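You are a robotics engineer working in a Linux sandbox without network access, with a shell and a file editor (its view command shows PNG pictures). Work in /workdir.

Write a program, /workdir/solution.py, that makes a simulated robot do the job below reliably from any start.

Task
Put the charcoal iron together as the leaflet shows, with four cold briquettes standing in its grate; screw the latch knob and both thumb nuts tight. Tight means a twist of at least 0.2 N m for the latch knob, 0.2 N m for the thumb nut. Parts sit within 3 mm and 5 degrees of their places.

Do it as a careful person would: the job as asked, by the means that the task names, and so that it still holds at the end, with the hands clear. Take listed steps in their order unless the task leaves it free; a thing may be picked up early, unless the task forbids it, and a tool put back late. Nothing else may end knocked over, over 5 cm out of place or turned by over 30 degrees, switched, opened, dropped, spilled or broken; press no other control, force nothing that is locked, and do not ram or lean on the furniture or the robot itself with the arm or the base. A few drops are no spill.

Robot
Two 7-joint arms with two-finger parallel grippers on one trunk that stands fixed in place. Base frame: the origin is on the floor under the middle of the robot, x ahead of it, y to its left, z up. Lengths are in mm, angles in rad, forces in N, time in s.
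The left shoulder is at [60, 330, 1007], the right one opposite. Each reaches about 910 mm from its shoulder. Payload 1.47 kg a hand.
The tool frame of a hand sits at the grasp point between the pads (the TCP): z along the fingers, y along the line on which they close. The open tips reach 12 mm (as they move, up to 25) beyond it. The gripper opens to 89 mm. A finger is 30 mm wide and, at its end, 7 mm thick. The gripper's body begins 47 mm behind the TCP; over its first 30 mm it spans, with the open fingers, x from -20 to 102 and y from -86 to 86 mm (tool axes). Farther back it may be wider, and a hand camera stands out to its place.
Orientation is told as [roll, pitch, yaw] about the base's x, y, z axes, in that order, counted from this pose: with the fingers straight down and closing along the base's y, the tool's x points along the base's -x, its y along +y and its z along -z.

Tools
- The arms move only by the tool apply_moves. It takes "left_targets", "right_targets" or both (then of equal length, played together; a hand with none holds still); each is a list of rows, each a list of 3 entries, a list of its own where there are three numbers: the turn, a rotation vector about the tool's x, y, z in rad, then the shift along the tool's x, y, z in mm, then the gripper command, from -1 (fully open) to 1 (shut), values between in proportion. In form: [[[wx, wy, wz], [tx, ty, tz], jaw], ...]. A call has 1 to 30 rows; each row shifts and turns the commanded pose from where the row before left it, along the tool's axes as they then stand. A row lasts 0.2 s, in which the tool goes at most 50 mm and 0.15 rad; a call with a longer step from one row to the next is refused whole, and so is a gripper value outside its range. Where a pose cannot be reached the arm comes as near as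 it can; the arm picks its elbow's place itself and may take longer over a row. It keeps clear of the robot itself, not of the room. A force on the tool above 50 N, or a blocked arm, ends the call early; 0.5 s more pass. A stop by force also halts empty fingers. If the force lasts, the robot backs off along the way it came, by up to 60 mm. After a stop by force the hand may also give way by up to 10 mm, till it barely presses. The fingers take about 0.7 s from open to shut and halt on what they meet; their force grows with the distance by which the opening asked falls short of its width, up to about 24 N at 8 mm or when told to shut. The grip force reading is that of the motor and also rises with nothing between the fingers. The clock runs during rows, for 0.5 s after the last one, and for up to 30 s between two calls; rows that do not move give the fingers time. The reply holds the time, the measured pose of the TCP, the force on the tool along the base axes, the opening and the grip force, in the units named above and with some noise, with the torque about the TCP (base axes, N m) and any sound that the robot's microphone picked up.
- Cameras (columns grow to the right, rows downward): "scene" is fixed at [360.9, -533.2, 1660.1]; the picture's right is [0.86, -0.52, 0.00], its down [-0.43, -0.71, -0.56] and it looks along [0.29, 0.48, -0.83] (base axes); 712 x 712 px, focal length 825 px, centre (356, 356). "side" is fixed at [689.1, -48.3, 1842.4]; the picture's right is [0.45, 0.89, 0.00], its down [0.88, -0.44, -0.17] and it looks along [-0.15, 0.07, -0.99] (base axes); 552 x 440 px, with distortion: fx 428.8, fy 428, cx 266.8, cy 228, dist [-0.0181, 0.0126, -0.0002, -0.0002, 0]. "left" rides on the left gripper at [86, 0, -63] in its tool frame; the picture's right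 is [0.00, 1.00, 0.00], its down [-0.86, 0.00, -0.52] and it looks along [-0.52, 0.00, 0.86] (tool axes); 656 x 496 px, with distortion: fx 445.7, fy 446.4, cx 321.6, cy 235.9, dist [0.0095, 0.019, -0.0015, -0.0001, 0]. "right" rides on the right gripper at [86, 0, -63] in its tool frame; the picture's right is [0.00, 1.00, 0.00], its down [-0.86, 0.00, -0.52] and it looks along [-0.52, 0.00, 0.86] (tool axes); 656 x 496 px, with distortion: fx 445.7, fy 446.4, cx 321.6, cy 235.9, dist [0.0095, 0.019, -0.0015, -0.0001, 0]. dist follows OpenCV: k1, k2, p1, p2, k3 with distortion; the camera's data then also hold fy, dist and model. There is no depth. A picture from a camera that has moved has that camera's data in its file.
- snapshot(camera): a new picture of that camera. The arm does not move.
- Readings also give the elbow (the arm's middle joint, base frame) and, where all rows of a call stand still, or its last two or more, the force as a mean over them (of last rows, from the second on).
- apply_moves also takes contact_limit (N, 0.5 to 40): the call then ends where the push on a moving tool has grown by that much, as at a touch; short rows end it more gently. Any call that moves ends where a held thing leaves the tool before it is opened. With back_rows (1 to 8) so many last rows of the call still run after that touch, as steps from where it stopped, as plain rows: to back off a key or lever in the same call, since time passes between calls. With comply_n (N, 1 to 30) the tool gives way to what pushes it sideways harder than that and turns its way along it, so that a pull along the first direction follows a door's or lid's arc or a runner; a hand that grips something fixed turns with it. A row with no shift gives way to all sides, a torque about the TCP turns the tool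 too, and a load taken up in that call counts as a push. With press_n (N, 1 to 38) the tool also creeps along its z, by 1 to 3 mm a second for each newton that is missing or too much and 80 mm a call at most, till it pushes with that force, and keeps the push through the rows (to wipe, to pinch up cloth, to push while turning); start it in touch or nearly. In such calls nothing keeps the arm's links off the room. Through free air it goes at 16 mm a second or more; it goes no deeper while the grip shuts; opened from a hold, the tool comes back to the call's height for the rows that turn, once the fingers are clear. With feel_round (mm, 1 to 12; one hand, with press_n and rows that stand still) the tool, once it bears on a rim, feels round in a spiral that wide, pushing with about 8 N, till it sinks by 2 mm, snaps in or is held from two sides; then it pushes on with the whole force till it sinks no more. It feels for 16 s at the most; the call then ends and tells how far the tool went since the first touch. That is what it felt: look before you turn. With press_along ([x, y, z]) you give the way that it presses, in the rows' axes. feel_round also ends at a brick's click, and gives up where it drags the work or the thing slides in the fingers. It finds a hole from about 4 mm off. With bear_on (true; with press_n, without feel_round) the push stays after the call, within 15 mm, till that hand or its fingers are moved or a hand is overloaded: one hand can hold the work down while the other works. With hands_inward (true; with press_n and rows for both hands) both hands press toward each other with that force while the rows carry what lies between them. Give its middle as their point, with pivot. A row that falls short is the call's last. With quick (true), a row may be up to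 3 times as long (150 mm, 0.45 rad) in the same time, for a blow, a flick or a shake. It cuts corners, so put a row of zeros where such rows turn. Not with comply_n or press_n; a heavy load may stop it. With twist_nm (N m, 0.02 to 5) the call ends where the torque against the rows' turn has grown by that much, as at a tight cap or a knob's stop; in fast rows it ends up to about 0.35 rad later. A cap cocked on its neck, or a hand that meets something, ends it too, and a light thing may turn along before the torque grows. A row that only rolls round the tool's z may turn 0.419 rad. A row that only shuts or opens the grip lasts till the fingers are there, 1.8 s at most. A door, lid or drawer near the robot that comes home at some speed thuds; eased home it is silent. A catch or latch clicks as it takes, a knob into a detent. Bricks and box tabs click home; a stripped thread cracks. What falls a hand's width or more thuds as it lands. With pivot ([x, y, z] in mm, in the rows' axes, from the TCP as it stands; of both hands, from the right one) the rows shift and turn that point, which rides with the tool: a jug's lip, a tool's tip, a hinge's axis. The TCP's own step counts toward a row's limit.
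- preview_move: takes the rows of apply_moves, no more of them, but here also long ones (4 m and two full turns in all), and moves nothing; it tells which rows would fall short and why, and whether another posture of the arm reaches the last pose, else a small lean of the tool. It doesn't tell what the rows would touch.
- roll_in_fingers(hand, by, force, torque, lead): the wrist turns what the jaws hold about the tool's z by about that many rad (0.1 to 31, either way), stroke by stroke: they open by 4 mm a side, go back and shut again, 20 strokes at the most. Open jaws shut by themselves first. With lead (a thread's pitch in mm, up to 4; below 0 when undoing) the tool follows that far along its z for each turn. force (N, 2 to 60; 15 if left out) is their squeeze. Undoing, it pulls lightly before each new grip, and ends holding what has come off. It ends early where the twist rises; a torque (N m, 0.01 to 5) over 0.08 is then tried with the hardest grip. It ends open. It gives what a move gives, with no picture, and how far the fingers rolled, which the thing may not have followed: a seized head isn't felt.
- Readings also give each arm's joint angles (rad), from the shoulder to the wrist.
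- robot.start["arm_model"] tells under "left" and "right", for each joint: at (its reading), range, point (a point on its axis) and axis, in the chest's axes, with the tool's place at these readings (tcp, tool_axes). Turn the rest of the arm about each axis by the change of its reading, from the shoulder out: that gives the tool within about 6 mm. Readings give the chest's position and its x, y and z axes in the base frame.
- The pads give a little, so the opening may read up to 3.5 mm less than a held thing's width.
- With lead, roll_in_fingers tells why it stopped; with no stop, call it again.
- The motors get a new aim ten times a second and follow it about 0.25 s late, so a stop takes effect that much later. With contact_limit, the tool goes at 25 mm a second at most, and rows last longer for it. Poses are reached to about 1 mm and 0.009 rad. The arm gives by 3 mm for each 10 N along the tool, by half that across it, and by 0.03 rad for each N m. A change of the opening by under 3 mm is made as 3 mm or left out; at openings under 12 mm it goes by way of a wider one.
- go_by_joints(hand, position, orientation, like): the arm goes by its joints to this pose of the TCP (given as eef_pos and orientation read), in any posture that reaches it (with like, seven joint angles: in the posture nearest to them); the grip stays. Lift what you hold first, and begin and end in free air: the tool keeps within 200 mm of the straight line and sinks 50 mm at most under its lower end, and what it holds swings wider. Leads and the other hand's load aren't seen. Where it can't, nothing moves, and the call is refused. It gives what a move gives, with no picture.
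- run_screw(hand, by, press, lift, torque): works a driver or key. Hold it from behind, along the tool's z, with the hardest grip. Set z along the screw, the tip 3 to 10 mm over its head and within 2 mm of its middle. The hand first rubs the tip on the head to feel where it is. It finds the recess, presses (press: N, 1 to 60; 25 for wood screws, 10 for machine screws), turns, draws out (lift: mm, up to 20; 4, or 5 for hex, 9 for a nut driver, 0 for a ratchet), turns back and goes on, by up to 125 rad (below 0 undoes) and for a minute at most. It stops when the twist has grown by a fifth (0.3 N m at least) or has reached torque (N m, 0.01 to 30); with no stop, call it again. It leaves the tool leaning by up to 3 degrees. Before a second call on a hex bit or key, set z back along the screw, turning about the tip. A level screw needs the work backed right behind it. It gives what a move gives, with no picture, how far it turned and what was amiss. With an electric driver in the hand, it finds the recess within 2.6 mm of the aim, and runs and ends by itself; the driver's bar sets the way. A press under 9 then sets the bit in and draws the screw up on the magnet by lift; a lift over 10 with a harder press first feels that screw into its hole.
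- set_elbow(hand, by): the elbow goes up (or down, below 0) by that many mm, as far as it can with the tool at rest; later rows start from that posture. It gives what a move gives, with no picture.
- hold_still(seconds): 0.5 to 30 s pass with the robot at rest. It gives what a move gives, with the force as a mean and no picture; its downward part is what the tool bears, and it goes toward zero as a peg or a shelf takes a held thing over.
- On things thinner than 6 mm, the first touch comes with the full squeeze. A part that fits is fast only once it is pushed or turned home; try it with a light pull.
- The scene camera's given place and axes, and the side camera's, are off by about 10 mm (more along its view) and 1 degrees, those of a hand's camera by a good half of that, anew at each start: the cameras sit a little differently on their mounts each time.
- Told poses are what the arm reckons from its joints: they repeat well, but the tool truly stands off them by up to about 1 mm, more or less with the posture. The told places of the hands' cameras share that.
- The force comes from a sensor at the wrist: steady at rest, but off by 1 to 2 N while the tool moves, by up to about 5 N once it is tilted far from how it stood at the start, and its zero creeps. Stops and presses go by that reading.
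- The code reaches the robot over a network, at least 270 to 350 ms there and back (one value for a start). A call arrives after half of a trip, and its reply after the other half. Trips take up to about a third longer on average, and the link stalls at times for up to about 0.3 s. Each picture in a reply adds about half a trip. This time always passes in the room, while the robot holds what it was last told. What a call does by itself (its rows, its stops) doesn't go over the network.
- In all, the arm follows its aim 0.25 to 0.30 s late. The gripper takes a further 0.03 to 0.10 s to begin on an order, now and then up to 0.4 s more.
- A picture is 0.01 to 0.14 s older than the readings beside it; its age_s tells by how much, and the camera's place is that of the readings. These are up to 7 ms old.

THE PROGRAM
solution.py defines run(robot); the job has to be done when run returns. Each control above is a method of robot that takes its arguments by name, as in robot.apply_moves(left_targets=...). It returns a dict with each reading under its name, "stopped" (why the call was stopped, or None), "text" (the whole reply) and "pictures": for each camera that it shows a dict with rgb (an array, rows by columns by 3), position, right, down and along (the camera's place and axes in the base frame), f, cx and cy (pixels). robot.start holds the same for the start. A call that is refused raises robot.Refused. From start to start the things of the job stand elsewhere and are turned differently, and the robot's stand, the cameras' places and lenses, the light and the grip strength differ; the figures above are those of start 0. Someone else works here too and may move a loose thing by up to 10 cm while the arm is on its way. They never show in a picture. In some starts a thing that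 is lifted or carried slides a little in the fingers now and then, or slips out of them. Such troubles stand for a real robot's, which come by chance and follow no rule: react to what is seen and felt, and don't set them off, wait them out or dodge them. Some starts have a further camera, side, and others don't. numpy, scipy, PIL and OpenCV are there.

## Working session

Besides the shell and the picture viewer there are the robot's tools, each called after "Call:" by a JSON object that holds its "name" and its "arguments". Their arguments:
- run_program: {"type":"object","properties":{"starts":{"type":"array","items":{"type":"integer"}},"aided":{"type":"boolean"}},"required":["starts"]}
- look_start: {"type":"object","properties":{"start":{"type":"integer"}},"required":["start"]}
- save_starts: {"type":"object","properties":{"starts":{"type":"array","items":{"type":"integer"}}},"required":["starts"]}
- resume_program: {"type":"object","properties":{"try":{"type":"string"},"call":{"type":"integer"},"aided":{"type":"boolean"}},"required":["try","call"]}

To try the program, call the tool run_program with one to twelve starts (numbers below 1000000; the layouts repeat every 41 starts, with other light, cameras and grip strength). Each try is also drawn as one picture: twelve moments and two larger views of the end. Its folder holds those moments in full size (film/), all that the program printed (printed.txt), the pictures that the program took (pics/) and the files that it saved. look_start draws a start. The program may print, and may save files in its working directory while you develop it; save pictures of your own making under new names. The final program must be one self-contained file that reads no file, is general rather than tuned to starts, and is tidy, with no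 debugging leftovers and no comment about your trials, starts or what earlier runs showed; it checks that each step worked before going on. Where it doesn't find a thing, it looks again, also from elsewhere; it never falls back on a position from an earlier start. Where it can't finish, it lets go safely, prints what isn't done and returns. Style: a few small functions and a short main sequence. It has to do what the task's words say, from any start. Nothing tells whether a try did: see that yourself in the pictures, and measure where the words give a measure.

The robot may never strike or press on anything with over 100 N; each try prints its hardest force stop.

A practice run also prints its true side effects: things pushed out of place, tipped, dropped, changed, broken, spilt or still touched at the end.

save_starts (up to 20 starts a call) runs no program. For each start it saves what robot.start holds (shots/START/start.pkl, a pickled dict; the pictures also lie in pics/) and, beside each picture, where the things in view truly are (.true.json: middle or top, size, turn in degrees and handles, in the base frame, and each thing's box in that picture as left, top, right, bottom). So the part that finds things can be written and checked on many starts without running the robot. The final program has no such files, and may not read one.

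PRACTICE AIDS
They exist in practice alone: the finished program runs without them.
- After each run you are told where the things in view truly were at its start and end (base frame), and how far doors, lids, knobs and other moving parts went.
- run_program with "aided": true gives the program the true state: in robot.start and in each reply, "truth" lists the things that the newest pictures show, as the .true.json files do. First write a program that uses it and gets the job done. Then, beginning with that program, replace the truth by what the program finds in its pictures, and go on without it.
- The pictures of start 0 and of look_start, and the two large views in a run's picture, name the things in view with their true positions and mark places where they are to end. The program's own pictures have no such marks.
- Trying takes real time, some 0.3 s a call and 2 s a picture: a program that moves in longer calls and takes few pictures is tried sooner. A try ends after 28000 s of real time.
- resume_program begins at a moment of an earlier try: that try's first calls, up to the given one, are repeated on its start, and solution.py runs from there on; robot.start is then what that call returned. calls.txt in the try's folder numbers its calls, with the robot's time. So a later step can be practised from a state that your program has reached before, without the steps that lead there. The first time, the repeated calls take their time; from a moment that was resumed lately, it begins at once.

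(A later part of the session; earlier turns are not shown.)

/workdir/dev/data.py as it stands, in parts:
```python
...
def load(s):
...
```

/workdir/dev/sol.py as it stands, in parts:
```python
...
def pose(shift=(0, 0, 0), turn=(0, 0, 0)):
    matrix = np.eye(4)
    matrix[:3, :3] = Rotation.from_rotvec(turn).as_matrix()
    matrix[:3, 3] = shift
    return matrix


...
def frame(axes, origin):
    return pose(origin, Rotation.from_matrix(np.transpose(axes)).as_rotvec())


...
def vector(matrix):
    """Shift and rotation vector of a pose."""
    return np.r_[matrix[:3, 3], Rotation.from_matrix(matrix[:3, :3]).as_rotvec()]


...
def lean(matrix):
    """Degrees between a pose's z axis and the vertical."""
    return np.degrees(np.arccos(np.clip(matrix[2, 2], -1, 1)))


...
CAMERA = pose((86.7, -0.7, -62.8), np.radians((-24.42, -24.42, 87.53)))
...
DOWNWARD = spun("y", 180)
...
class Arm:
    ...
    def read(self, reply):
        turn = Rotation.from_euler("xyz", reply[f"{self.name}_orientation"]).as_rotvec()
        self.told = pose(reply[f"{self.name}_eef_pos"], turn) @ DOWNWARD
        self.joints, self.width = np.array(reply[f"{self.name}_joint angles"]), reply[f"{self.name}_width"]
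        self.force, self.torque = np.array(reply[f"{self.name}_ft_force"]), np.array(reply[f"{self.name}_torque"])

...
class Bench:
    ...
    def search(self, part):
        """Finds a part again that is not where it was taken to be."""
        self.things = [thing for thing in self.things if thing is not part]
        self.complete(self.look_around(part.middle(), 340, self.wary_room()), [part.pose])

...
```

```bash
cd /workdir/dev; cat lo.py; python3 - <<'E'
import re,glob,collections,numpy as np
rows=collections.defaultdict(list)
for f in sorted(glob.glob('/workdir/runs/0[23]*_start*/log.txt')):
    run=f.split('/')[-2]
    if int(run[:3])<26: continue
    L=open(f).read().split('\n');kind=None
    for i,l in enumerate(L):
        m=re.search(r'==== STEP \d+ (\w+)',l)
        if m: kind=m[1]
        if '> lower' in l:
            j=i+1;calls=[]
            while j<len(L) and '< lower' not in L[j] and 'SETBACK' not in L[j]: calls.append(L[j]);j+=1
            if j>=len(L) or 'SETBACK' in L[j]: continue
            m=re.search(r'lower (\w+) off\[(.*)\]',L[j])
            if not m: continue
            off=np.array(m[2].split(),float)
            zs=[]
            for c in calls:
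                p=re.search(r'p \[(.*?)\]',c)
                if p: zs.append((('F' if 'feel_round' in c else 'P' if 'press_n' in c else 'M')+('s' if 'STOP' in c else ''),float(p[1].split()[2])))
            base=zs[-1][1]-off[2]
            rows[kind].append((run,m[1],off,[(a,round(z-base,1)) for a,z in zs]))
for k in ('briquette','knob','nut'):
    R=rows[k];h=np.array([r[2][2] for r in R if r[1]=='True'])
    print(k,len(R),'final height',np.percentile(h,[0,2,10,50,90,98,100]).round(1))
    for r in R:
        if any(a[0] in 'FP' for a,_ in r[3]): print('   ',r[0],r[1],r[2],r[3][1:])
E
```

```text
"lower results by step"
import re,sys,collections
D=collections.defaultdict(list)
for r in sys.argv[1:]:
    step='-';felt=''
    for l in open(f'/workdir/runs/{r}/log.txt'):
        m=re.search(r'==== STEP (\d+) (\w+)',l)
        if m: step=m.group(2)
        if '> lower' in l: felt=''
        if 'feel_round' in l: felt='f'
        m=re.search(r'< lower (\w+) off\[(.*?)\]',l)
        if m:
            o=[float(x) for x in m.group(2).split()];D[step].append(f"{o[2]:.1f}{felt}{'!' if m.group(1)=='False' else ''}"+(f"({r.split('t')[-1]})" if m.group(1)=='False' else ''))
for k,v in D.items(): print(k,*v)
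briquette 233 final height [-1.  -0.7 -0.3  0.   0.4  1.2  1.6]
    027_start14 True [-0.7 -0.8  0.1] [('Ms', np.float64(4.6)), ('Fs', np.float64(0.1))]
    029_start48 True [-0.9  0.3 -0.1] [('Ms', np.float64(8.7)), ('Fs', np.float64(-0.1))]
    029_start69 True [-0.8  0.5 -0.1] [('Ms', np.float64(9.3)), ('Fs', np.float64(-0.1))]
    029_start69 True [ 3.8 -0.1  0.6] [('Ms', np.float64(4.4)), ('F', np.float64(0.6))]
    031_start108 True [ 3.2  1.4 -0.4] [('Ms', np.float64(2.4)), ('F', np.float64(-0.4))]
    032_start139 True [-1.6 -0.1 -0.9] [('Ms', np.float64(3.7)), ('P', np.float64(3.6)), ('Fs', np.float64(-0.9))]
    039_start217 True [ 3.  -0.4  1.3] [('Ms', np.float64(7.5)), ('P', np.float64(2.5)), ('F', np.float64(1.3))]
    039_start217 True [-0.3 -4.7  1.1] [('Ms', np.float64(6.9)), ('P', np.float64(6.9)), ('Fs', np.float64(1.1))]
    039_start217 False [-0.8  3.   3. ] [('Ms', np.float64(7.4)), ('P', np.float64(4.1)), ('F', np.float64(3.0))]
    039_start217 False [-1.9 -3.8  3.3] [('Ms', np.float64(3.1)), ('P', np.float64(3.1)), ('Fs', np.float64(3.3))]
    039_start217 False [0.7 1.9 2.7] [('Ms', np.float64(3.0)), ('P', np.float64(3.0)), ('F', np.float64(2.7))]
knob 52 final height [-1.1 -0.8 -0.7  0.   1.4  1.7  2.1]
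    026_start19 True [ 1.3 -0.1  1.5] [('Ms', np.float64(8.9)), ('F', np.float64(1.5))]
    026_start2 True [1.6 1.7 0.5] [('Ms', np.float64(5.1)), ('Fs', np.float64(0.5))]
    026_start21 True [ 0.7  0.6 -0.7] [('Ms', np.float64(4.4)), ('F', np.float64(-0.7))]
    026_start4 True [0.5 1.3 0.4] [('Ms', np.float64(5.4)), ('Fs', np.float64(0.4))]
    027_start10 True [-0.4  1.  -1.1] [('Ms', np.float64(5.2)), ('Fs', np.float64(-1.1))]
    027_start12 True [-0.2 -0.1 -0.8] [('Ms', np.float64(4.6)), ('F', np.float64(-0.8))]
    027_start15 True [ 1.  -0.6 -0.8] [('Ms', np.float64(5.2)), ('F', np.float64(-0.8))]
    027_start16 True [0.5 1.1 1.4] [('Ms', np.float64(6.0)), ('Fs', np.float64(1.4))]
    027_start4 True [0.8 1.2 0.5] [('Ms', np.float64(5.4)), ('Fs', np.float64(0.5))]
    027_start8 True [-1.1  1.8  0.5] [('Ms', np.float64(5.7)), ('Fs', np.float64(0.5))]
    029_start69 True [ 0.7  0.6 -0.4] [('Ms', np.float64(6.7)), ('Fs', np.float64(-0.4))]
    030_start107 True [-0.5  1.   0.8] [('Ms', np.float64(2.0)), ('F', np.float64(0.8))]
    030_start111 True [-2.  -0.1  1.1] [('Ms', np.float64(5.6)), ('Fs', np.float64(1.1))]
    031_start86 True [0.8 0.9 0.5] [('Ms', np.float64(5.4)), ('Fs', np.float64(0.5))]
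    031_start89 True [ 1.7 -0.6 -0.1] [('Ms', np.float64(4.5)), ('Fs', np.float64(-0.1))]
    031_start92 True [-0.8  0.6 -0.5] [('Ms', np.float64(5.6)), ('Fs', np.float64(-0.5))]
    031_start93 True [0.  0.8 1.7] [('Ms', np.float64(6.2)), ('Fs', np.float64(1.7))]
    032_start124 True [ 0.3  0.8 -0.1] [('Ms', np.float64(4.2)), ('P', np.float64(4.1)), ('Fs', np.float64(-0.1))]
    039_start207 True [1.2 0.9 0.4] [('Ms', np.float64(5.4)), ('P', np.float64(5.4)), ('Fs', np.float64(0.4))]
    039_start208 True [ 1.6 -0.3  1.5] [('Ms', np.float64(6.3)), ('P', np.float64(6.3)), ('F', np.float64(1.5))]
    039_start213 True [-1.6  1.6  0.2] [('Ms', np.float64(5.7)), ('P', np.float64(5.2)), ('Fs', np.float64(0.2))]
    039_start214 True [-0.9  0.3 -0.5] [('Ms', np.float64(3.9)), ('P', np.float64(-0.5))]
    039_start219 True [-0.7  1.  -0.8] [('Ms', np.float64(3.6)), ('P', np.float64(3.5)), ('Fs', np.float64(-0.8))]
    039_start232 True [2.  0.1 2.1] [('Ms', np.float64(8.0)), ('P', np.float64(7.9)), ('Fs', np.float64(2.1))]
nut 76 final height [-3.  -1.5 -0.3  0.2  1.3  1.5  1.6]
    026_start17 True [-0.5  0.6  0.2] [('Ms', np.float64(3.7)), ('Fs', np.float64(0.2))]
    026_start19 True [-0.3  0.3  0. ] [('Ms', np.float64(3.7)), ('Fs', np.float64(0.0))]
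    026_start19 True [-0.9  0.3 -0.2] [('Ms', np.float64(4.1)), ('Fs', np.float64(-0.2))]
    026_start2 True [-0.5 -0.2  0.7] [('Ms', np.float64(4.4)), ('Fs', np.float64(0.7))]
    026_start27 True [-0.9 -0.1 -0.5] [('Ms', np.float64(3.9)), ('Fs', np.float64(-0.5))]
    026_start27 True [-1.3 -0.9 -0.3] [('Ms', np.float64(4.7)), ('Fs', np.float64(-0.3))]
    027_start10 True [-0.9 -0.6 -0.3] [('Ms', np.float64(4.1)), ('Fs', np.float64(-0.3))]
    027_start12 True [ 0.1 -1.6 -1.1] [('Ms', np.float64(3.7)), ('Fs', np.float64(-1.1))]
    027_start14 True [-0.6  0.3 -0.2] [('Ms', np.float64(3.6)), ('Fs', np.float64(-0.2))]
    027_start15 True [-0.1 -0.6 -1.7] [('Ms', np.float64(3.7)), ('F', np.float64(-1.7))]
    027_start15 True [-1.4 -0.1 -0. ] [('Ms', np.float64(4.8)), ('Fs', np.float64(0.0))]
    027_start3 True [-0.   0.5 -0.1] [('Ms', np.float64(3.1)), ('Fs', np.float64(-0.1))]
    027_start4 True [ 0.1  1.1 -0.7] [('Ms', np.float64(3.6)), ('Fs', np.float64(-0.7))]
    027_start8 True [ 0.   0.8 -1.2] [('Ms', np.float64(3.1)), ('Fs', np.float64(-1.2))]
    027_start8 True [-1.4  0.6 -0.2] [('Ms', np.float64(4.3)), ('Fs', np.float64(-0.2))]
    031_start101 True [-0.7  0.3 -0.3] [('Ms', np.float64(4.0)), ('Fs', np.float64(-0.3))]
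    031_start101 True [-1.8  0.5 -0.2] [('Ms', np.float64(4.5)), ('Fs', np.float64(-0.2))]
    031_start103 True [-0.4  0.6  0.1] [('Ms', np.float64(3.6)), ('Fs', np.float64(0.1))]
    031_start112 True [-1.   0.8  0.3] [('Ms', np.float64(3.7)), ('Fs', np.float64(0.3))]
    031_start83 True [-0.8 -0.5  0.3] [('Ms', np.float64(4.1)), ('Fs', np.float64(0.3))]
    031_start86 True [-1.2  0.2  0.2] [('Ms', np.float64(5.1)), ('Fs', np.float64(0.2))]
    031_start86 True [-0.3  0.3  0.6] [('Ms', np.float64(4.3)), ('Fs', np.float64(0.6))]
    031_start92 True [-1.2 -1.2 -0. ] [('Ms', np.float64(4.6)), ('Fs', np.float64(0.0))]
    031_start93 True [-1.1 -0.2  0.4] [('Ms', np.float64(3.4)), ('Fs', np.float64(0.4))]
    039_start207 False [ 0.4 -1.   2.6] [('Ms', np.float64(7.8)), ('P', np.float64(7.7)), ('Fs', np.float64(2.6))]
    039_start207 True [-0.3 -0.2  1.5] [('Ms', np.float64(4.5)), ('P', np.float64(1.5))]
    039_start208 True [-0.5  0.4 -0.1] [('Ms', np.float64(3.5)), ('P', np.float64(-0.1))]
    039_start211 True [ 0.4  0.6 -0.4] [('Ms', np.float64(4.4)), ('P', np.float64(-0.4))]
    039_start211 True [0.  0.3 1.3] [('Ms', np.float64(1.9)), ('P', np.float64(1.9)), ('Fs', np.float64(1.3))]
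    039_start213 True [-1.5  0.9  1. ] [('Ms', np.float64(5.3)), ('P', np.float64(5.3)), ('Fs', np.float64(1.0))]
    039_start213 True [-0.5 -0.1  0.5] [('Ms', np.float64(4.9)), ('P', np.float64(0.5))]
    039_start219 True [-0.2  1.6 -0.2] [('Ms', np.float64(5.0)), ('P', np.float64(5.0)), ('Fs', np.float64(-0.2))]
    039_start219 True [-1.3  0.3  0.1] [('Ms', np.float64(4.7)), ('P', np.float64(4.7)), ('Fs', np.float64(0.1))]
    039_start220 True [ 0.1  0.1 -0.1] [('Ms', np.float64(3.6)), ('P', np.float64(-0.1))]
    039_start220 True [-1.5  0.8  0.4] [('Ms', np.float64(4.4)), ('P', np.float64(0.4))]
    039_start232 True [ 0.6 -0.2  0.8] [('Ms', np.float64(4.6)), ('P', np.float64(0.8))]
```

```bash
cd /workdir/dev; cat wrap.py; ls ../shots | head -50 | tr '\n' ' '
```

```text
"dev wrapper: logs calls, compares with the truth, saves states and views"
import sys,pickle,time,os,traceback,json
import numpy as np,cv2
sys.path.insert(0,'/workdir/dev')
import sol
from sol import *
KIND={'fire grate':'grate','charcoal briquette':'briquette','iron lid':'lid','heat shield':'shield','handle pillar':'pillar','wooden handle':'handle','latch knob':'knob','thumb nut':'nut','charcoal iron':'body','iron parts board':'board','iron leaflet':'leaflet'}
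np.set_printoptions(precision=1,suppress=True,linewidth=200)
class G: told=set();n=0;t=0;truth=[];bench=None;views=[];depth=0;last=None;pic=0
def log(*a):
    print(f'[{G.n} {G.t:.0f}s]'+' '*G.depth,*a,file=G.f,flush=True)
class Proxy:
    def __init__(s,r): s.r=r;s.start=r.start;s.Refused=r.Refused
    def __getattr__(s,name):
        def call(**k):
            try: r=getattr(s.r,name)(**k)
            except s.r.Refused as e:
                G.n+=1;log('. REFUSED',name,str(e)[:150]);raise
            G.n+=1;G.t=r.get('time',G.t)
            if name=='snapshot':
                tr=r.get('truth') or [];G.truth=tr if isinstance(tr,list) else tr['things'];G.last=r['pictures'][k['camera']];G.pic+=1
            else:
                G.reply=r
                h=k.get('hand') or ('left' if 'left_targets' in k else 'right' if 'right_targets' in k else None)
                if h:
                    o={a:b for a,b in k.items() if a not in('left_targets','right_targets','hand','position','orientation','like','press_along')}
                    known=set(r)|{'time'};extra=[l for l in r['text'].split('\n') if l.split(':')[0].strip() not in known and l.strip()]
                    log('.',name[:5],h[0],len(k.get(h+'_targets',[])),o or '','p',np.array(r[h+'_eef_pos']),'w',r[h+'_width'],'F',np.array(r[h+'_ft_force']),'Tz',r[h+'_torque'][2],'G',r[h+'_gripper_force'],'STOP '+r['stopped'] if r['stopped'] else '',{a:r[a] for a in r if 'sound' in a or 'heard' in a} or '',' | '.join(extra)[:260])
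            return r
        return call
def err(t):
    c=[x for x in G.truth if KIND.get(x['name'])==t.kind]
    if not c: return 'n/a'
    m=t.middle();o=min(c,key=lambda x:norm(x['centre']-m))
    return f"est{m} lean{lean(t.pose):.1f} err{m-o['centre']} tilt{o['tilt']}"+(f" dyaw{(heading(t.pose)-o['yaw']+90)%180-90:.1f}" if t.kind not in ROUND_PARTS else '')
def wrap(owner,name,after=None,before=None):
    f=getattr(owner,name)
    def g(*a,**k):
        log('>',name,before(*a) if before else '');G.depth+=1
        try: r=f(*a,**k)
        except Setback as e:
            G.depth-=1;log('! SETBACK',name,e);raise
        G.depth-=1
        if after: log('<',name,after(r,*a))
        return r
    setattr(owner,name,g)
def state(b):
    return dict(n=G.n,things=[(t.kind,t.pose,t.loose) for t in b.things],table=b.table,active=b.arms.index(b.active),reply={k:v for k,v in G.reply.items() if k not in('pictures','truth')},
      arms=[dict(calibration=a.calibration.copy(),cast=a.cast,aim=a.aim,opening=a.opening) for a in b.arms],start=G.start)
def main(robot,resume=None,until=None,extra=None):
    G.f=open('log.txt','w');p=Proxy(robot);t0=time.time()
    snap=Arm.snap
    def snap2(a):
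        v=snap(a);b=G.bench;pic={k:x for k,x in G.last.items() if k!='rgb'}
        G.views.append(dict(n=G.n,name=a.name,pic=pic,joints=a.joints,width=a.width,cal=a.calibration.copy(),cast=a.cast,truth=G.truth,things=[(t.kind,t.pose) for t in b.things],load=a.load and (a.load.kind,a.grasp)))
        log('. snap',a.name,len(G.views)-1)
        for t in G.truth:
            k=KIND.get(t['name'])
            if k in PARTS and b.named(k) and k not in b.missing() and not (a.load and a.load.kind==k):
                d=min(norm(x.middle()-t['centre']) for x in b.named(k))
                if d>6 and (k,str(t['centre'])) not in G.told: G.told.add((k,str(t['centre'])));log('? ELSEWHERE',k,t['centre'],t['tilt'],t['yaw'],f'{d:.0f}')
        return v
    Arm.snap=snap2
    fin=Arm.finish
    def fin2(a,reply,aim):
        a.read(reply);m=vector(inv(aim)@a.told)*(1,1,1,60,60,60)
        print(G.n,a.name,int(bool(reply['stopped'])),a.load.kind if a.load else '-',*m.round(2),*a.force,file=G.m,flush=True)
        return fin(a,reply,aim)
    Arm.finish=fin2;G.m=open('miss.txt','w')
    init=Bench.__init__
    def init2(b,r): init(b,r);G.bench=b
    Bench.__init__=init2
    refit=Bench.refit
    def refit2(b,t,*a,**k):
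        place,q=refit(b,t,*a,**k);log('= refit',t.kind,f'q{q:.2f}','moved',moved(place,t.shape.middle)-t.middle(),err(Thing(t.kind,place)));return place,q
    Bench.refit=refit2
    cand=sol.candidates
    def cand2(kind,*a):
        r=cand(kind,*a);log('= candidates',kind,[(round(float(q),2),str(moved(x,SHAPES[kind].middle)),round(lean(x))) for q,x in r]);return r
    sol.candidates=cand2
    wrap(sol,'pick',before=lambda b,t,h:f"{t.kind} {h.arm.name} cost{h.cost:.1f} w{h.width} at{t.middle()} lean{lean(t.pose):.0f} grasp{h.grasp[:3,3]} tilt{np.degrees(np.arcsin(h.grasp[2,0])):.0f}")
    g0={}
    def bl(a,*r): g0[0]=a.grasp;return ''
    wrap(sol,'check_load',before=bl,after=lambda r,a,*x:f"slid{vector(inv(g0[0])@a.grasp)*[1,1,1,57,57,57]} q{support(a.load.shape,a.load.pose,r,[]):.2f} "+err(a.load))
    wrap(sol,'lower',after=lambda r,a,t,e,*x:f"{r} off{(a.tool()@inv(a.grasp)-t)[:3,3]}")
    wrap(sol,'greatest_twist',after=lambda r,*a:r);wrap(sol,'tighten',before=lambda a,t,h,k:h,after=lambda r,*a:r)
    wrap(sol,'sits',after=lambda r,*a:r)
    for n in('unload','release','set_down','insert','screw','recover','carry','clear_hands'): wrap(sol,n)
    for n in('search','survey','tour','check_iron','review'): wrap(Bench,n)
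    co=sol.carry_out
    def co2(b,step,n):
        k=G.k=[i for i,s in enumerate(ALL) if s is step][0]
        if not n: pickle.dump(state(b),open(f'state{k}.pkl','wb'))
        log(f'==== STEP {k} {step.kind} try {n} real {time.time()-t0:.0f}')
        return co(b,step,n)
    sol.carry_out=co2;ALL=list(STEPS)
    if extra: extra(p)
    try:
        if resume:
            s=pickle.load(open(resume,'rb'));G.start=s['start'];p.start={**s['start'],**s['reply']};G.n=s['n'];G.reply=s['reply'];k=int(resume.split('state')[1][:-4])
            def survey(b):
                b.things=[Thing(x,y) for x,y,_ in s['things']];b.table=s['table'];b.active=b.arms[s['active']]
                for t,x in zip(b.things,s['things']): t.loose=x[2]
                for a,x in zip(b.arms,s['arms']): a.__dict__.update(x)
            Bench.survey=survey;sol.STEPS=ALL[k:until]
        else: G.start={k:v for k,v in robot.start.items() if k not in('pictures','truth')};sol.STEPS=ALL[:until]
        sol.run(p)
    except Exception: log(traceback.format_exc());print(traceback.format_exc()[-700:])
    finally:
        pickle.dump(dict(start=G.start,views=G.views),open('views.pkl','wb'));print(f'calls {G.n} robot {G.t:.0f}s real {time.time()-t0:.0f}s')
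0 1 10 11 12 13 14 15 16 17 18 19 2 20 21 22 23 24 25 26 27 28 29 3 30 4 5 6 7 8 9 
```

```bash
cd /workdir/dev; python3 - <<'E'
import pickle,numpy as np
from sol import *
np.set_printoptions(precision=2,suppress=True,linewidth=200)
for s in range(0,31,3):
    d=pickle.load(open(f'/workdir/shots/{s}/start.pkl','rb'))
    out=[]
    for n in('left','right'):
        p=d['pictures'][n];cam=frame([p['right'],p['down'],p['along']],p['position'])
        turn=Rotation.from_euler('xyz',d[f'{n}_orientation']).as_rotvec();told=pose(d[f'{n}_eef_pos'],turn)@DOWNWARD
        out.append(vector(inv(told)@cam@inv(CAMERA))*(1,1,1,57,57,57))
    print(s,*out)
E
grep -n 'check_load slid' ../runs/039_start217/log.txt | cut -c1-170 | head -40
```

```text
0 [-0.1   0.05 -0.14 -0.09 -0.09 -0.03] [ 0.49  0.4   0.05 -0.09  0.02  0.06]
3 [-0.01  0.    0.26  0.08  0.05  0.05] [0.4  0.3  0.14 0.08 0.09 0.08]
6 [-0.04 -0.03  0.28  0.04  0.06 -0.03] [0.37 0.31 0.09 0.01 0.06 0.04]
9 [ 0.36  0.15 -0.36 -0.   -0.04  0.03] [ 0.37  0.14 -0.14  0.02 -0.03  0.03]
12 [ 0.02  0.17  0.12 -0.05  0.01  0.11] [ 0.62  0.05  0.12 -0.05  0.01  0.01]
15 [ 0.32  0.03 -0.37 -0.06  0.02 -0.05] [ 0.48 -0.    0.17 -0.06 -0.02  0.03]
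18 [-0.14 -0.23  0.18  0.04  0.06  0.05] [ 0.55 -0.16  0.07  0.03  0.05  0.08]
21 [ 0.17 -0.12 -0.14 -0.14 -0.03  0.05] [ 0.53  0.11  0.05 -0.12 -0.05  0.05]
24 [-0.08 -0.23 -0.13  0.03 -0.01 -0.02] [0.57 0.11 0.06 0.03 0.09 0.02]
27 [ 0.07 -0.15 -0.08 -0.   -0.06 -0.08] [ 0.54  0.08 -0.08 -0.02 -0.05 -0.04]
30 [-0.33  0.03 -0.34  0.08 -0.02  0.14] [ 0.51  0.03 -0.09 -0.03  0.01  0.07]
98:[109 194s]  < check_load slid[ 0.3 -0.3  0.3  0.  -0.3  0. ] q0.48 est[404.3 148.3 824.5] lean0.2 err[-0.7 -0.7 -0.5] tilt0 dyaw-0.5
106:[114 202s]  < check_load slid[-0.1 -0.1  0.1 -0.  -0.1  0. ] q0.54 est[514.1 -81.5 872.8] lean0.3 err[-0.9 -1.5 -0.2] tilt0 dyaw-0.1
138:[137 246s]  < check_load slid[1.7 0.2 1.7 0.1 0.7 0. ] q0.50 est[669.  -73.1 820.4] lean0.9 err[-0.  -0.1 -1.6] tilt0
146:[142 255s]  < check_load slid[ 0.4 -0.   0.2 -0.  -0.9  0. ] q0.63 est[514.1 -10.5 864.4] lean0.9 err[ 0.1 -0.5 -1.6] tilt1
182:[169 315s]  < check_load slid[ 1.8  0.   1.7 -0.2  0.2  0. ] q0.66 est[633.1  20.7 820.7] lean0.3 err[ 0.1 -1.3 -1.3] tilt0
193:[177 329s]  < check_load slid[ 0.2 -0.1  0.  -0.1 -0.3  0. ] q0.54 est[514.1 -45.1 843.9] lean0.3 err[-0.9 -0.1 -2.1] tilt0
323:[283 496s]  < check_load slid[ 4.4 -0.1 -0.2 -0.3 -0.6  0. ] q0.53 est[515.1 -45.3 843. ] lean0.7 err[-0.9  0.7 -2. ] tilt0
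330:[287 504s]  < check_load slid[-0.2  0.3  0.2  0.3  0.6  0. ] q0.53 est[513.7 -40.8 844.3] lean0.9 err[-0.3 -2.8 -1.7] tilt1
364:[312 550s]  < check_load slid[ 0.5 -0.3  0.3  0.2 -0.  -0. ] q0.68 est[580.7 344.5 808.1] lean0.2 err[-2.3 -1.5 -1.9] tilt0
372:[317 557s]  < check_load slid[ 0.  -0.2 -0.  -0.1 -0.1 -0. ] q0.50 est[ 514.7 -115.7  843.6] lean0.2 err[-1.3  1.3 -1.4] tilt0
450:[380 655s]  < check_load slid[ 1.6  0.3  1.1  0.  -0.7  0. ] q0.38 est[ 516.2 -120.   842.5] lean0.9 err[-0.8 -2.  -0.5] tilt0
457:[384 662s]  < check_load slid[ 0.3 -0.   0.2  0.   0.2  0. ] q0.53 est[ 514.1 -112.8  841.9] lean0.2 err[-0.9  0.2 -0.1] tilt1
468:[391 690s]  < check_load slid[ 0.2 -0.2  0.1  0.   0.5 -0. ] q0.53 est[ 513.6 -110.9  839.3] lean0.6 err[-0.4  0.1  0.3] tilt0
479:[398 705s]  < check_load slid[ 0.1  0.  -0.   0.  -0.1  0. ] q0.54 est[ 512.7 -116.1  842.3] lean1.3 err[-0.3 -0.1  0.3] tilt1
501:[410 742s]    < check_load slid[ 0.5  0.1 -0.   0.1  0.1 -0. ] q0.37 est[435.4 102.8 818.6] lean0.2 err[ 0.4 -1.2 -0.4] tilt0
554:[456 812s]  < check_load slid[ 0.5 -0.3  0.4  0.  -0.1 -0. ] q0.49 est[433.  104.4 820.8] lean0.0 err[-2.   0.4 -1.2] tilt0
563:[462 821s]  < check_load slid[-0.  -0.1 -0.   0.   0.1 -0. ] q0.54 est[ 514.2 -114.6  842.6] lean0.4 err[-0.8 -1.6 -1.4] tilt0
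594:[484 856s]  < check_load slid[ 0.3 -0.3  0.2  0.1  0.2 -0. ] q0.64 est[534.1 237.  830. ] lean0.2 err[-0.9 -2.  -2. ] tilt0
602:[489 862s]  < check_load slid[-0.1 -0.2  0.  -0.1 -0.  -0. ] q0.54 est[ 514.4 -150.3  845.7] lean0.2 err[-0.6 -1.3 -2.3] tilt0
670:[540 956s]  < check_load slid[ 0.7  0.2  0.8 -0.4  0.5  0.4] q0.53 est[ 434.4 -395.8  847.7] lean0.7 err[ 0.4  0.2 -2.3] tilt0 dyaw0.3
678:[545 964s]  < check_load slid[-0.  -0.   0.1 -0.1 -0.1  0.6] q0.53 est[516.3 -99.9 918.7] lean0.3 err[ 0.3  0.1 -1.3] tilt1 dyaw0.6
715:[574 1017s]  < check_load slid[ 2.4  0.   1.8  0.  -0.1  0.2] q0.63 est[ 420.  -150.7  813.6] lean89.9 err[-1.   0.3 -1.4] tilt90
724:[580 1027s]  < check_load slid[ 0.  -0.1 -0.  -0.   0.5 -0.2] q0.59 est[ 515.4 -189.   900.5] lean0.9 err[-0.6 -1.  -1.5] tilt0
829:[667 1253s]  < check_load slid[ 1.2 -0.1  1.4  0.  -0.5 -0.2] q0.59 est[ 554.  -390.9  810.6] lean0.7 err[-1.  -0.9 -1.4] tilt0 dyaw-0.2
838:[673 1264s]  < check_load slid[ 0.2  0.2  0.3 -0.  -0.1  0.3] q0.62 est[514.  -72.1 933.4] lean0.2 err[-0.  -0.1 -2.6] tilt1 dyaw0.1
875:[701 1321s]  < check_load slid[ 2.1  0.2  1.9 -0.  -0.5 -0. ] q0.49 est[ 358.6 -178.5  823.6] lean0.6 err[-0.4 -1.5 -1.4] tilt0
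886:[709 1335s]  < check_load slid[ 0.2 -0.   0.2  0.   0.2 -0. ] q0.65 est[511.9  -4.8 955.1] lean0.1 err[-0.1 -0.8 -0.9] tilt0
922:[736 1387s]  < check_load slid[ 0.2 -0.4  0.5 -0.1  0.4 -0. ] q0.60 est[513.2 211.5 823. ] lean0.3 err[-1.8 -0.5 -2. ] tilt0
931:[742 1396s]  < check_load slid[-0.  -0.1  0.1 -0.  -0.2 -0. ] q0.68 est[ 514.  -134.9  956.2] lean0.1 err[-1.  -1.9 -1.8] tilt0
963:[765 1440s]  < check_load slid[ 0.6 -0.1  0.4  0.  -0.2  0. ] q0.69 est[ 617.3 -362.6  810. ] lean0.3 err[-1.7 -2.6 -3. ] tilt0 dyaw-0.4
971:[770 1448s]  < check_load slid[ 1.2  0.2  0.9  0.1 -0.1  0. ] q0.71 est[513.9 -72.1 945.3] lean0.3 err[-0.1 -1.1 -1.7] tilt0 dyaw-0.3
1008:[798 1501s]  < check_load slid[ 0.1 -0.4  0.2 -0.1 -0.1  0. ] q0.52 est[406.4 -85.4 807.1] lean0.3 err[ 0.4  0.6 -1.9] tilt0
1017:[804 1513s]  < check_load slid[ 0.2  0.  -0.2 -0.  -0.5  0. ] q0.63 est[514.4  -4.9 970.5] lean0.5 err[-0.6 -1.9 -1.5] tilt0
1114:[883 1714s]  < check_load slid[ 2.6 -0.3  1.   0.  -5.3  0. ] q0.60 est[339.5 -52.6 798.2] lean26.1 err[ 0.5  0.4 -0.8] tilt27
1122:[888 1721s]  < check_load slid[ 0.  -0.   0.  -0.1 -0.2  0. ] q0.77 est[ 513.7 -135.1  970.7] lean0.4 err[ 0.7 -0.1 -2.3] tilt0
```

```bash
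cd /workdir/dev; cat > zb.py <<'E'
"z bias per run and arm: first check_load slid z of briquettes/pillars; body refit dz"
import re,glob,collections,sys,numpy as np
np.set_printoptions(precision=1,suppress=True,linewidth=200)
for f in sorted(glob.glob('/workdir/runs/0[23]*_start*/log.txt')):
    run=f.split('/')[-2]
    if run[:3] not in sys.argv[1:]: continue
    L=open(f).read().split('\n');arm=None;S=collections.defaultdict(list);B=collections.defaultdict(list);first=False;body0=None;H=collections.defaultdict(list)
    for l in L:
        m=re.search(r'\. snap (\w+)',l)
        if m: arm=m[1][0]
        m=re.search(r'> pick (\w+).*lean(\d+).*tilt(-?\d+)',l)
        if m: first=m[1] in('briquette','pillar','grate','handle') and m[2]=='0' and abs(int(m[3]))<16;kind=m[1]
        m=re.search(r'check_load slid\[(.*?)\]',l)
        if m and first: S[arm].append(np.array(m[1].split(),float)[[0,2]]);first=False
        m=re.search(r'refit body q(\S+) moved \[(.*?)\].*err\[(.*?)\]',l)
        if m and float(m[1])>.4:
            mv=np.array(m[2].split(),float);e=np.array(m[3].split(),float)
            if body0 is None: body0=(arm,round(mv[2],1),round(e[2]-mv[2]-.5,1))
            elif abs(mv[2])>0.05: B[arm].append(mv[2])
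        m=re.search(r'lower True off\[(.*?)\]',l)
        if m and kind in('briquette','pillar','handle','grate'): H[arm].append(float(m[1].split()[2]))
    print(run[4:].ljust(9),'first',body0,*[f"| {a} slid{np.median(S[a],0) if S[a] else ''} body {np.median(B[a]) if B[a] else 9:.1f} home {np.median(H[a]) if H[a] else 9:.1f}" for a in 'lr'])
E
python3 zb.py 026 027 031 039
```

```text
start11   first ('l', np.float64(0.3), np.float64(-0.2)) | l slid[0.3 0.2] body 0.2 home 0.1 | r slid body 9.0 home 9.0
start17   first ('l', np.float64(0.4), np.float64(0.1)) | l slid[0.2 0.3] body 0.2 home -0.2 | r slid[0.5 0.5] body -0.2 home -0.5
start19   first ('l', np.float64(-0.2), np.float64(-0.4)) | l slid[0.3 0.2] body 0.2 home 0.0 | r slid[0.1 0.2] body 0.4 home 0.0
start2    first ('l', np.float64(-0.2), np.float64(0.4)) | l slid[0.1 0.3] body 0.1 home 0.2 | r slid[0.3 0.5] body -0.2 home 0.4
start21   first ('l', np.float64(-0.1), np.float64(-0.3)) | l slid[0.1 0.1] body -0.5 home -0.1 | r slid[0.2 0.5] body 0.7 home 0.6
start26   first ('l', np.float64(0.2), np.float64(-0.1)) | l slid[-0.1  0.2] body -0.2 home 0.4 | r slid[0.2 0.2] body 0.1 home 0.0
start27   first ('l', np.float64(0.1), np.float64(0.0)) | l slid[0.2 0.2] body -0.2 home 0.1 | r slid[0.1 0.3] body 0.1 home 0.2
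start4    first ('l', np.float64(-0.3), np.float64(-0.3)) | l slid[0.3 0.2] body -0.8 home -0.1 | r slid[ 0.8 -0.3] body 0.1 home -0.6
start10   first ('l', np.float64(-0.3), np.float64(-0.3)) | l slid[0.2 0.2] body 0.3 home 0.1 | r slid[0.3 0.5] body 0.3 home 0.2
start11   first ('l', np.float64(-0.7), np.float64(-0.0)) | l slid[0.1 0.3] body 0.0 home 0.1 | r slid[ 0.4 -0.7] body 9.0 home -0.1
start12   first ('l', np.float64(0.4), np.float64(-0.5)) | l slid[0.2 0.3] body 0.2 home 0.2 | r slid[0.3 0.3] body 0.2 home 0.2
start14   first ('l', np.float64(0.5), np.float64(-0.6)) | l slid[0.2 0.3] body 0.4 home 0.1 | r slid[0.1 0.2] body 0.3 home 0.3
start15   first ('l', np.float64(0.3), np.float64(0.0)) | l slid[0.1 0.2] body -0.2 home -0.1 | r slid body 9.0 home 9.0
start16   first ('l', np.float64(-0.0), np.float64(-0.4)) | l slid[0.1 0.2] body 0.3 home -0.1 | r slid[0.2 0.8] body 9.0 home 0.7
start3    first ('l', np.float64(-0.1), np.float64(-0.3)) | l slid[0.2 0.3] body 0.2 home -0.1 | r slid[0.  0.2] body 9.0 home 0.2
start4    first ('l', np.float64(-0.3), np.float64(-0.5)) | l slid[0.1 0.1] body -0.6 home -0.2 | r slid[0.8 0. ] body 9.0 home -0.4
start6    first ('l', np.float64(-0.2), np.float64(-0.1)) | l slid[0.  0.1] body -0.3 home -0.3 | r slid[0.1 0.2] body -0.2 home 0.1
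start8    first ('l', np.float64(-0.5), np.float64(-0.5)) | l slid[0.  0.2] body -0.4 home 0.0 | r slid[0.4 0.6] body 9.0 home 0.3
start101  first ('l', np.float64(-0.2), np.float64(-0.2)) | l slid[0.2 0.1] body -0.3 home -0.1 | r slid[-0.1  0.3] body 0.1 home 0.4
start103  first ('l', np.float64(-0.2), np.float64(-0.4)) | l slid[0.2 0.2] body 0.1 home 0.0 | r slid[0.3 0.4] body 0.1 home 0.3
start108  first ('l', np.float64(-0.6), np.float64(0.7)) | l slid[0.1 0.2] body -0.2 home -0.1 | r slid[0.3 0.1] body -0.4 home 0.4
start112  first ('l', np.float64(-0.1), np.float64(-0.3)) | l slid[0.2 0.2] body -0.3 home -0.3 | r slid[0.3 0.2] body -0.2 home 0.2
start83   first ('l', np.float64(-0.4), np.float64(0.1)) | l slid[0.  0.3] body 0.0 home -0.1 | r slid[0.3 0.2] body -0.1 home -0.1
start86   first ('l', np.float64(-0.7), np.float64(-0.0)) | l slid[0.  0.1] body -0.6 home 0.1 | r slid[1.1 0.7] body 9.0 home 0.5
start89   first ('l', np.float64(0.1), np.float64(-0.2)) | l slid[0.  0.2] body 0.2 home 0.1 | r slid[0.3 0.4] body 0.4 home 0.1
start92   first ('l', np.float64(0.2), np.float64(-0.1)) | l slid[0.1 0.2] body -0.2 home 0.0 | r slid[0.1 0.2] body 0.2 home -0.2
start93   first ('l', np.float64(-0.0), np.float64(-0.3)) | l slid[0.1 0.2] body -0.1 home 0.0 | r slid[0.2 0.2] body 0.1 home 0.1
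start99   first ('l', np.float64(-0.2), np.float64(-0.3)) | l slid[0.1 0.3] body 0.6 home 0.0 | r slid[0.1 0.7] body 0.1 home -2.5
start207  first ('l', np.float64(-0.4), np.float64(0.1)) | l slid[-0.4  0.1] body 0.2 home 0.1 | r slid[0.5 0.5] body 0.2 home 0.2
start208  first ('l', np.float64(-0.0), np.float64(-0.1)) | l slid[0.1 0.2] body 0.2 home -0.1 | r slid[0.  0.2] body 9.0 home 0.1
start211  first ('l', np.float64(-0.2), np.float64(0.2)) | l slid[0.1 0.1] body 0.1 home -0.5 | r slid[0.3 0.3] body -0.4 home -0.3
start213  first ('l', np.float64(-0.3), np.float64(-0.7)) | l slid[0.4 0.7] body 0.2 home 0.8 | r slid[0.  0.1] body 9.0 home 0.1
start214  first ('l', np.float64(0.2), np.float64(-0.1)) | l slid[0.2 0.3] body 0.7 home 0.1 | r slid[0.3 0.1] body 0.3 home 0.0
start217  first ('l', np.float64(0.1), np.float64(-1.7)) | l slid[0.3 0.3] body 0.8 home 0.0 | r slid[1.8 1.4] body 1.2 home 1.3
start219  first ('l', np.float64(-0.2), np.float64(-0.1)) | l slid[0.  0.1] body -0.2 home 0.0 | r slid[0.1 0.4] body 0.0 home 0.1
start220  first ('l', np.float64(0.2), np.float64(-0.1)) | l slid[0.  0.3] body 0.2 home 0.2 | r slid body 9.0 home 9.0
start221  first ('l', np.float64(-0.4), np.float64(-0.1)) | l slid[0.1 0.1] body -0.1 home 0.1 | r slid[-0.2 -0.1] body 0.1 home 0.7
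start232  first ('l', np.float64(0.3), np.float64(-0.1)) | l slid[0.3 0.2] body 0.2 home -0.2 | r slid[0.1 0.3] body 0.1 home 0.4
```

```bash
cd /workdir/dev; sed -n 1,86p ../runs/039_start217/log.txt | grep -v 'go_by' | cut -c1-250; cat data.py; cat o1.py
```

```text
[0 0s] > survey 
[8 17s]  . snap left 0
[12 23s]  . snap right 1
[12 23s]  > tour 
[15 29s]   . snap right 2
[18 33s]   . snap right 3
[21 36s]   . snap right 4
[24 40s]   . snap right 5
[27 44s]   . snap right 6
[30 48s]   . snap right 7
[33 52s]   . snap right 8
[36 56s]   . snap right 9
[42 67s]   . snap right 10
[45 70s]   . snap right 11
[48 74s]   . snap right 12
[51 79s]   . snap right 13
[55 85s]   . snap left 14
[58 89s]   . snap left 15
[61 93s]   . snap left 16
[64 97s]   . snap left 17
[67 101s]   . snap left 18
[70 105s]   . snap left 19
[73 109s]   . snap left 20
[76 114s]   . snap left 21
[78 117s]   . apply l 1  p [425.2 -15.1 901. ] w 88.9 F [ 1.5  0.9 -0.2] Tz -0.2 G 0.0   
[80 119s]   . snap left 22
[81 120s]   . apply l 2  p [425.4 -14.7 941. ] w 88.9 F [ 1.6  0.8 -0.1] Tz -0.2 G 0.0   
[85 126s]   . snap left 23
[88 130s]   . snap left 24
[91 134s]   . snap left 25
[91 134s]  = candidates body [(0.4, '[511.7 -99.7 790.2]', 0)]
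[91 134s]  = candidates lid [(0.6, '[ 430.1 -397.7  796.5]', 0)]
[91 134s]  = candidates grate [(0.64, '[401.8 148.1 773. ]', 0)]
[91 134s]  = candidates shield [(0.74, '[ 550.  -392.6  756.4]', 0)]
[91 134s]  = candidates handle [(0.66, '[ 614.1 -364.9  757.8]', 0)]
[91 134s]  = candidates body [(0.53, '[514.2 -98.5 792.8]', 0)]
[91 134s]  = candidates briquette [(0.68, '[624.2 219.4 769.8]', 0), (0.65, '[668.5 -74.  770. ]', 0), (0.64, '[632.5  21.  769.9]', 0), (0.62, '[582.2 344.9 758.1]', 0)]
[91 134s]  = candidates knob [(0.61, '[ 416.9 -153.4  764. ]', 90)]
[91 134s]  = candidates pillar [(0.66, '[514.2 211.4 772.4]', 0), (0.56, '[ 358.  -177.6  772.8]', 0)]
[91 134s]  = candidates nut [(0.69, '[339.1 -55.  749. ]', 30), (0.68, '[405.1 -86.7 757.2]', 0)]
[91 134s] ==== STEP 0 grate try 0 real 293
[91 134s] > check_iron 
[94 169s]  . snap left 26
[98 175s]  . snap left 27
[98 175s]  = refit body q0.64 moved [-0.1  0.4  0.1] est[514.2 -98.1 792.9] lean0.1 err[-0.8 -0.1 -1.1] tilt0 dyaw-0.0
[98 175s] > pick grate left cost0.0 w11.4 at[403.2 149.2 774.1] lean0 grasp[-2.2  0.  48.2] tilt-0
"offline survey data"
import pickle,cv2,sys,glob,numpy as np
sys.path.insert(0,'/workdir/dev')
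from sol import *
class R:
    class Refused(Exception): pass
SETS={int(f.split('start')[1].split('/')[0]):f for f in sorted(glob.glob('/workdir/runs/01[78]_start*/survey.pkl'))}
KIND={'fire grate':'grate','charcoal briquette':'briquette','iron lid':'lid','heat shield':'shield','handle pillar':'pillar','wooden handle':'handle','latch knob':'knob','thumb nut':'nut','charcoal iron':'body','iron parts board':'board','iron leaflet':'leaflet'}
def load(s):
    d=pickle.load(open(SETS[s],'rb'));r=R();r.start=d['start']
    arms={n:Arm(r,n) for n in('left','right')};views=[]
    for p in d['pics']:
        a=arms[p['name']];a.joints,a.width=p['joints'],p['width'];pic=dict(p['pic']);pic['rgb']=cv2.imdecode(pic['rgb'],1)
        v=View(a,pic);v.rgb=cv2.undistort(pic['rgb'],np.c_[np.r_[np.diag(v.focal),[[0,0]]],[*v.centre,1]],np.array(pic['dist'],float));v.truth=p['truth'];views.append(v)
    T=[]
    for tr in [v.truth for v in views[::-1]]+[d['start']['truth']]:
        for t in (tr if isinstance(tr,list) else tr['things']):
            if t['name'] in KIND and not any(o['name']==t['name'] and norm(np.subtract(o['centre'],t['centre']))<15 for o in T): T.append(t)
    for t in T: t['kind']=KIND[t['name']]
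    return arms,views,T
def draw(v,things,scale=1,img=None,col=(255,0,255)):
    im=cv2.resize(v.rgb if img is None else img,None,fx=scale,fy=scale,interpolation=cv2.INTER_CUBIC)
    for t in things:
        c,p,n,l=v.contours(t.shape,t.pose,[])
        for q in v.project(p): cv2.circle(im,tuple(np.round(((q+.5)*scale-.5)*16).astype(int).tolist()),int(8*max(1,scale/2)),col,-1,cv2.LINE_AA,4)
    return im
def true_pose(t):
    k=t['kind'];sh=SHAPES[k];c=np.array(t['centre'],float)
    if k=='board': return at(*c)@spun('z',t['yaw'])
    if k=='grate': return at(*c)@spun('z',t['yaw'])@at(0,0,-23)
    return at(*c)@spun('z',t['yaw'])@spun('x',t['tilt'])@at(*-sh.middle)
def big(T): return [Thing(t['kind'],true_pose(t)) for t in T if t['kind'] in('board','body','lid','grate','shield','handle')]
np.set_printoptions(precision=2,suppress=True,linewidth=200)
def loadcal(s):
    arms,views,T=load(s);c,th=pickle.load(open(f'/tmp/cal{s}.pkl','rb'))
    for a,x in zip(arms.values(),c): a.calibration=x
    for v in views: v.update()
    return arms,views,T,[Thing(*x) for x in th]
def crop(v,t,size=480,margin=12,others=()):
    px=v.project(moved(inv(v.pose)@t.pose,t.shape.corners));lo=px.min(0)-margin;hi=px.max(0)+margin
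    sc=size/(hi-lo).max();M=np.array([[sc,0,-lo[0]*sc],[0,sc,-lo[1]*sc]])
    im=cv2.warpAffine(v.rgb,M,(size,size),flags=cv2.INTER_CUBIC);im=(255*(im/255.)**.7).astype(np.uint8)
    c,p,n,l=v.contours(t.shape,t.pose,screens_for(others,t))
    for q in v.project(p): cv2.circle(im,tuple(np.round((q-lo)*sc*16).astype(int).tolist()),14,(255,0,255),-1,cv2.LINE_AA,4)
    return im
def best_views(t,views,th,n):
    return sorted(views,key=lambda v:-v.contours(t.shape,t.pose,screens_for(th,t))[3].sum())[:n]
def zoom(v,P,mm=60,size=480,things=(),all=None):
    l=moved(inv(v.pose),np.array(P,float));q=v.project(l);r=mm/2*v.focal[0]/l[2];lo=q-r;sc=size/(2*r)
    im=cv2.warpAffine(v.rgb,np.array([[sc,0,-lo[0]*sc],[0,sc,-lo[1]*sc]]),(size,size),flags=cv2.INTER_CUBIC);im=(255*(im/255.)**.7).astype(np.uint8)
    for t in things:
        c,p,n,l=v.contours(t.shape,t.pose,screens_for(things if all is None else all,t))
        for q in v.project(p): cv2.circle(im,tuple(np.round((q-lo)*sc*16).astype(int).tolist()),18,(255,0,255),-1,cv2.LINE_AA,4)
    return im
def loadall(s):
    arms,views,T=load(s);c,th=pickle.load(open(f'/tmp/all{s}.pkl','rb'))
    for a,x in zip(arms.values(),c): a.calibration=x
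    for v in views: v.update()
    return arms,views,T,[Thing(*x) for x in th]
def runviews(run,want=lambda d:True):
    "views of a wrapped run, each with .d (its record), .things, .held"
    D=pickle.load(open(f'/workdir/runs/{run}/views.pkl','rb'));r=R();r.start=D['start']
    files=sorted((f for f in glob.glob(f'/workdir/runs/{run}/pics/*.png') if not f.split('/')[-1].startswith('000')),key=lambda f:int(f.split('/')[-1].split('_')[0]))
    files=files[len(files)-len(D['views']):]
    for k,(d,f) in enumerate(zip(D['views'],files)):
        d['k']=k
        if not want(d): continue
        a=Arm(r,d['name']);a.joints,a.width,a.calibration,a.cast=d['joints'],d['width'],d['cal'],d['cast']
        pic=dict(d['pic'],rgb=cv2.imread(f)[...,::-1].copy());v=View(a,pic);v.d=d;v.k=k
        v.rgb=cv2.undistort(pic['rgb'],np.c_[np.r_[np.diag(v.focal),[[0,0]]],[*v.centre,1]],np.array(pic['dist'],float))
        v.things=[Thing(*x) for x in d['things']];yield v
def tru(v,kind,m):
    c=[t for t in v.d['truth'] if KIND.get(t['name'])==kind]
    return min(c,key=lambda t:norm(t['centre']-m)) if c else dict(centre=np.full(3,np.nan),tilt=np.nan,yaw=np.nan)

import re,os
def drops(*runs):
    "(run, call, kind, from) of the drops"
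    for run in runs:
        if os.path.exists(f'/workdir/runs/{run}/views.pkl'):
            for l in open(f'/workdir/runs/{run}/log.txt'):
                m=re.match(r'\[(\d+) .*DROP (\w+) from \[(.*?)\]',l)
                if m: yield run,int(m[1]),m[2],np.array(m[3].split(),float)
def drop_views(run,n,count=3):
    D=pickle.load(open(f'/workdir/runs/{run}/views.pkl','rb'));k0=min(k for k,d in enumerate(D['views']) if d['n']>n)
    return list(runviews(run,lambda d:k0<=d['k']<k0+count))
def fallen(views,kind):
    "truth of the part of that kind that is none of the known things"
    for v in views:
        for t in v.d['truth']:
            if KIND.get(t['name'])==kind and all(norm(x.middle()-t['centre'])>9 for x in v.things if x.kind==kind): yield t
"offline: survey on saved views"
import sys,time
from data import *
for s in map(int,sys.argv[1:]):
    arms,views,T=load(s);t0=time.time()
    b=Bench.__new__(Bench);b.arms=list(arms.values());b.active=b.arms[0];b.things=[];b.table=TABLE;b.begun=False
    over=[v for k,v in enumerate(views) if k==0 or v.arm is not views[k-1].arm];it=iter(over)
    b.look=lambda *a:[next(it)];b.tour=lambda *a:[v for v in views if v not in over] if not a else print('  TOUR') or [];b.look_around=lambda p,*a:print('  around',p,b.missing()) or []
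    import sol;c0=sol.candidates;Q=[]
    def cand(kind,n,*a):
        r=c0(kind,n+1,*a);Q.append(kind[:2]+':'+','.join(f'{q:.2f}' for q,_ in r));return r[:n]
    sol.candidates=cand
    try: b.survey()
    except Setback as e: print(e)
    sol.candidates=c0
    out=[]
    for t in b.things:
        if t.kind in('board','leaflet'): continue
        m=t.middle();o=min([x for x in T if x['kind']==t.kind],key=lambda x:norm(x['centre']-m));d=norm(o['centre']-m)
        if d>2.5 or abs(lean(t.pose)-o['tilt'])>4: out.append(f"{t.kind} {d:.1f} {lean(t.pose):.0f}~{o['tilt']}")
    print(s,round(time.time()-t0),' '.join(Q),out,flush=True)
    pickle.dump(([a.calibration for a in b.arms],[(t.kind,t.pose) for t in b.things]),open(f'/tmp/all{s}.pkl','wb'))
```

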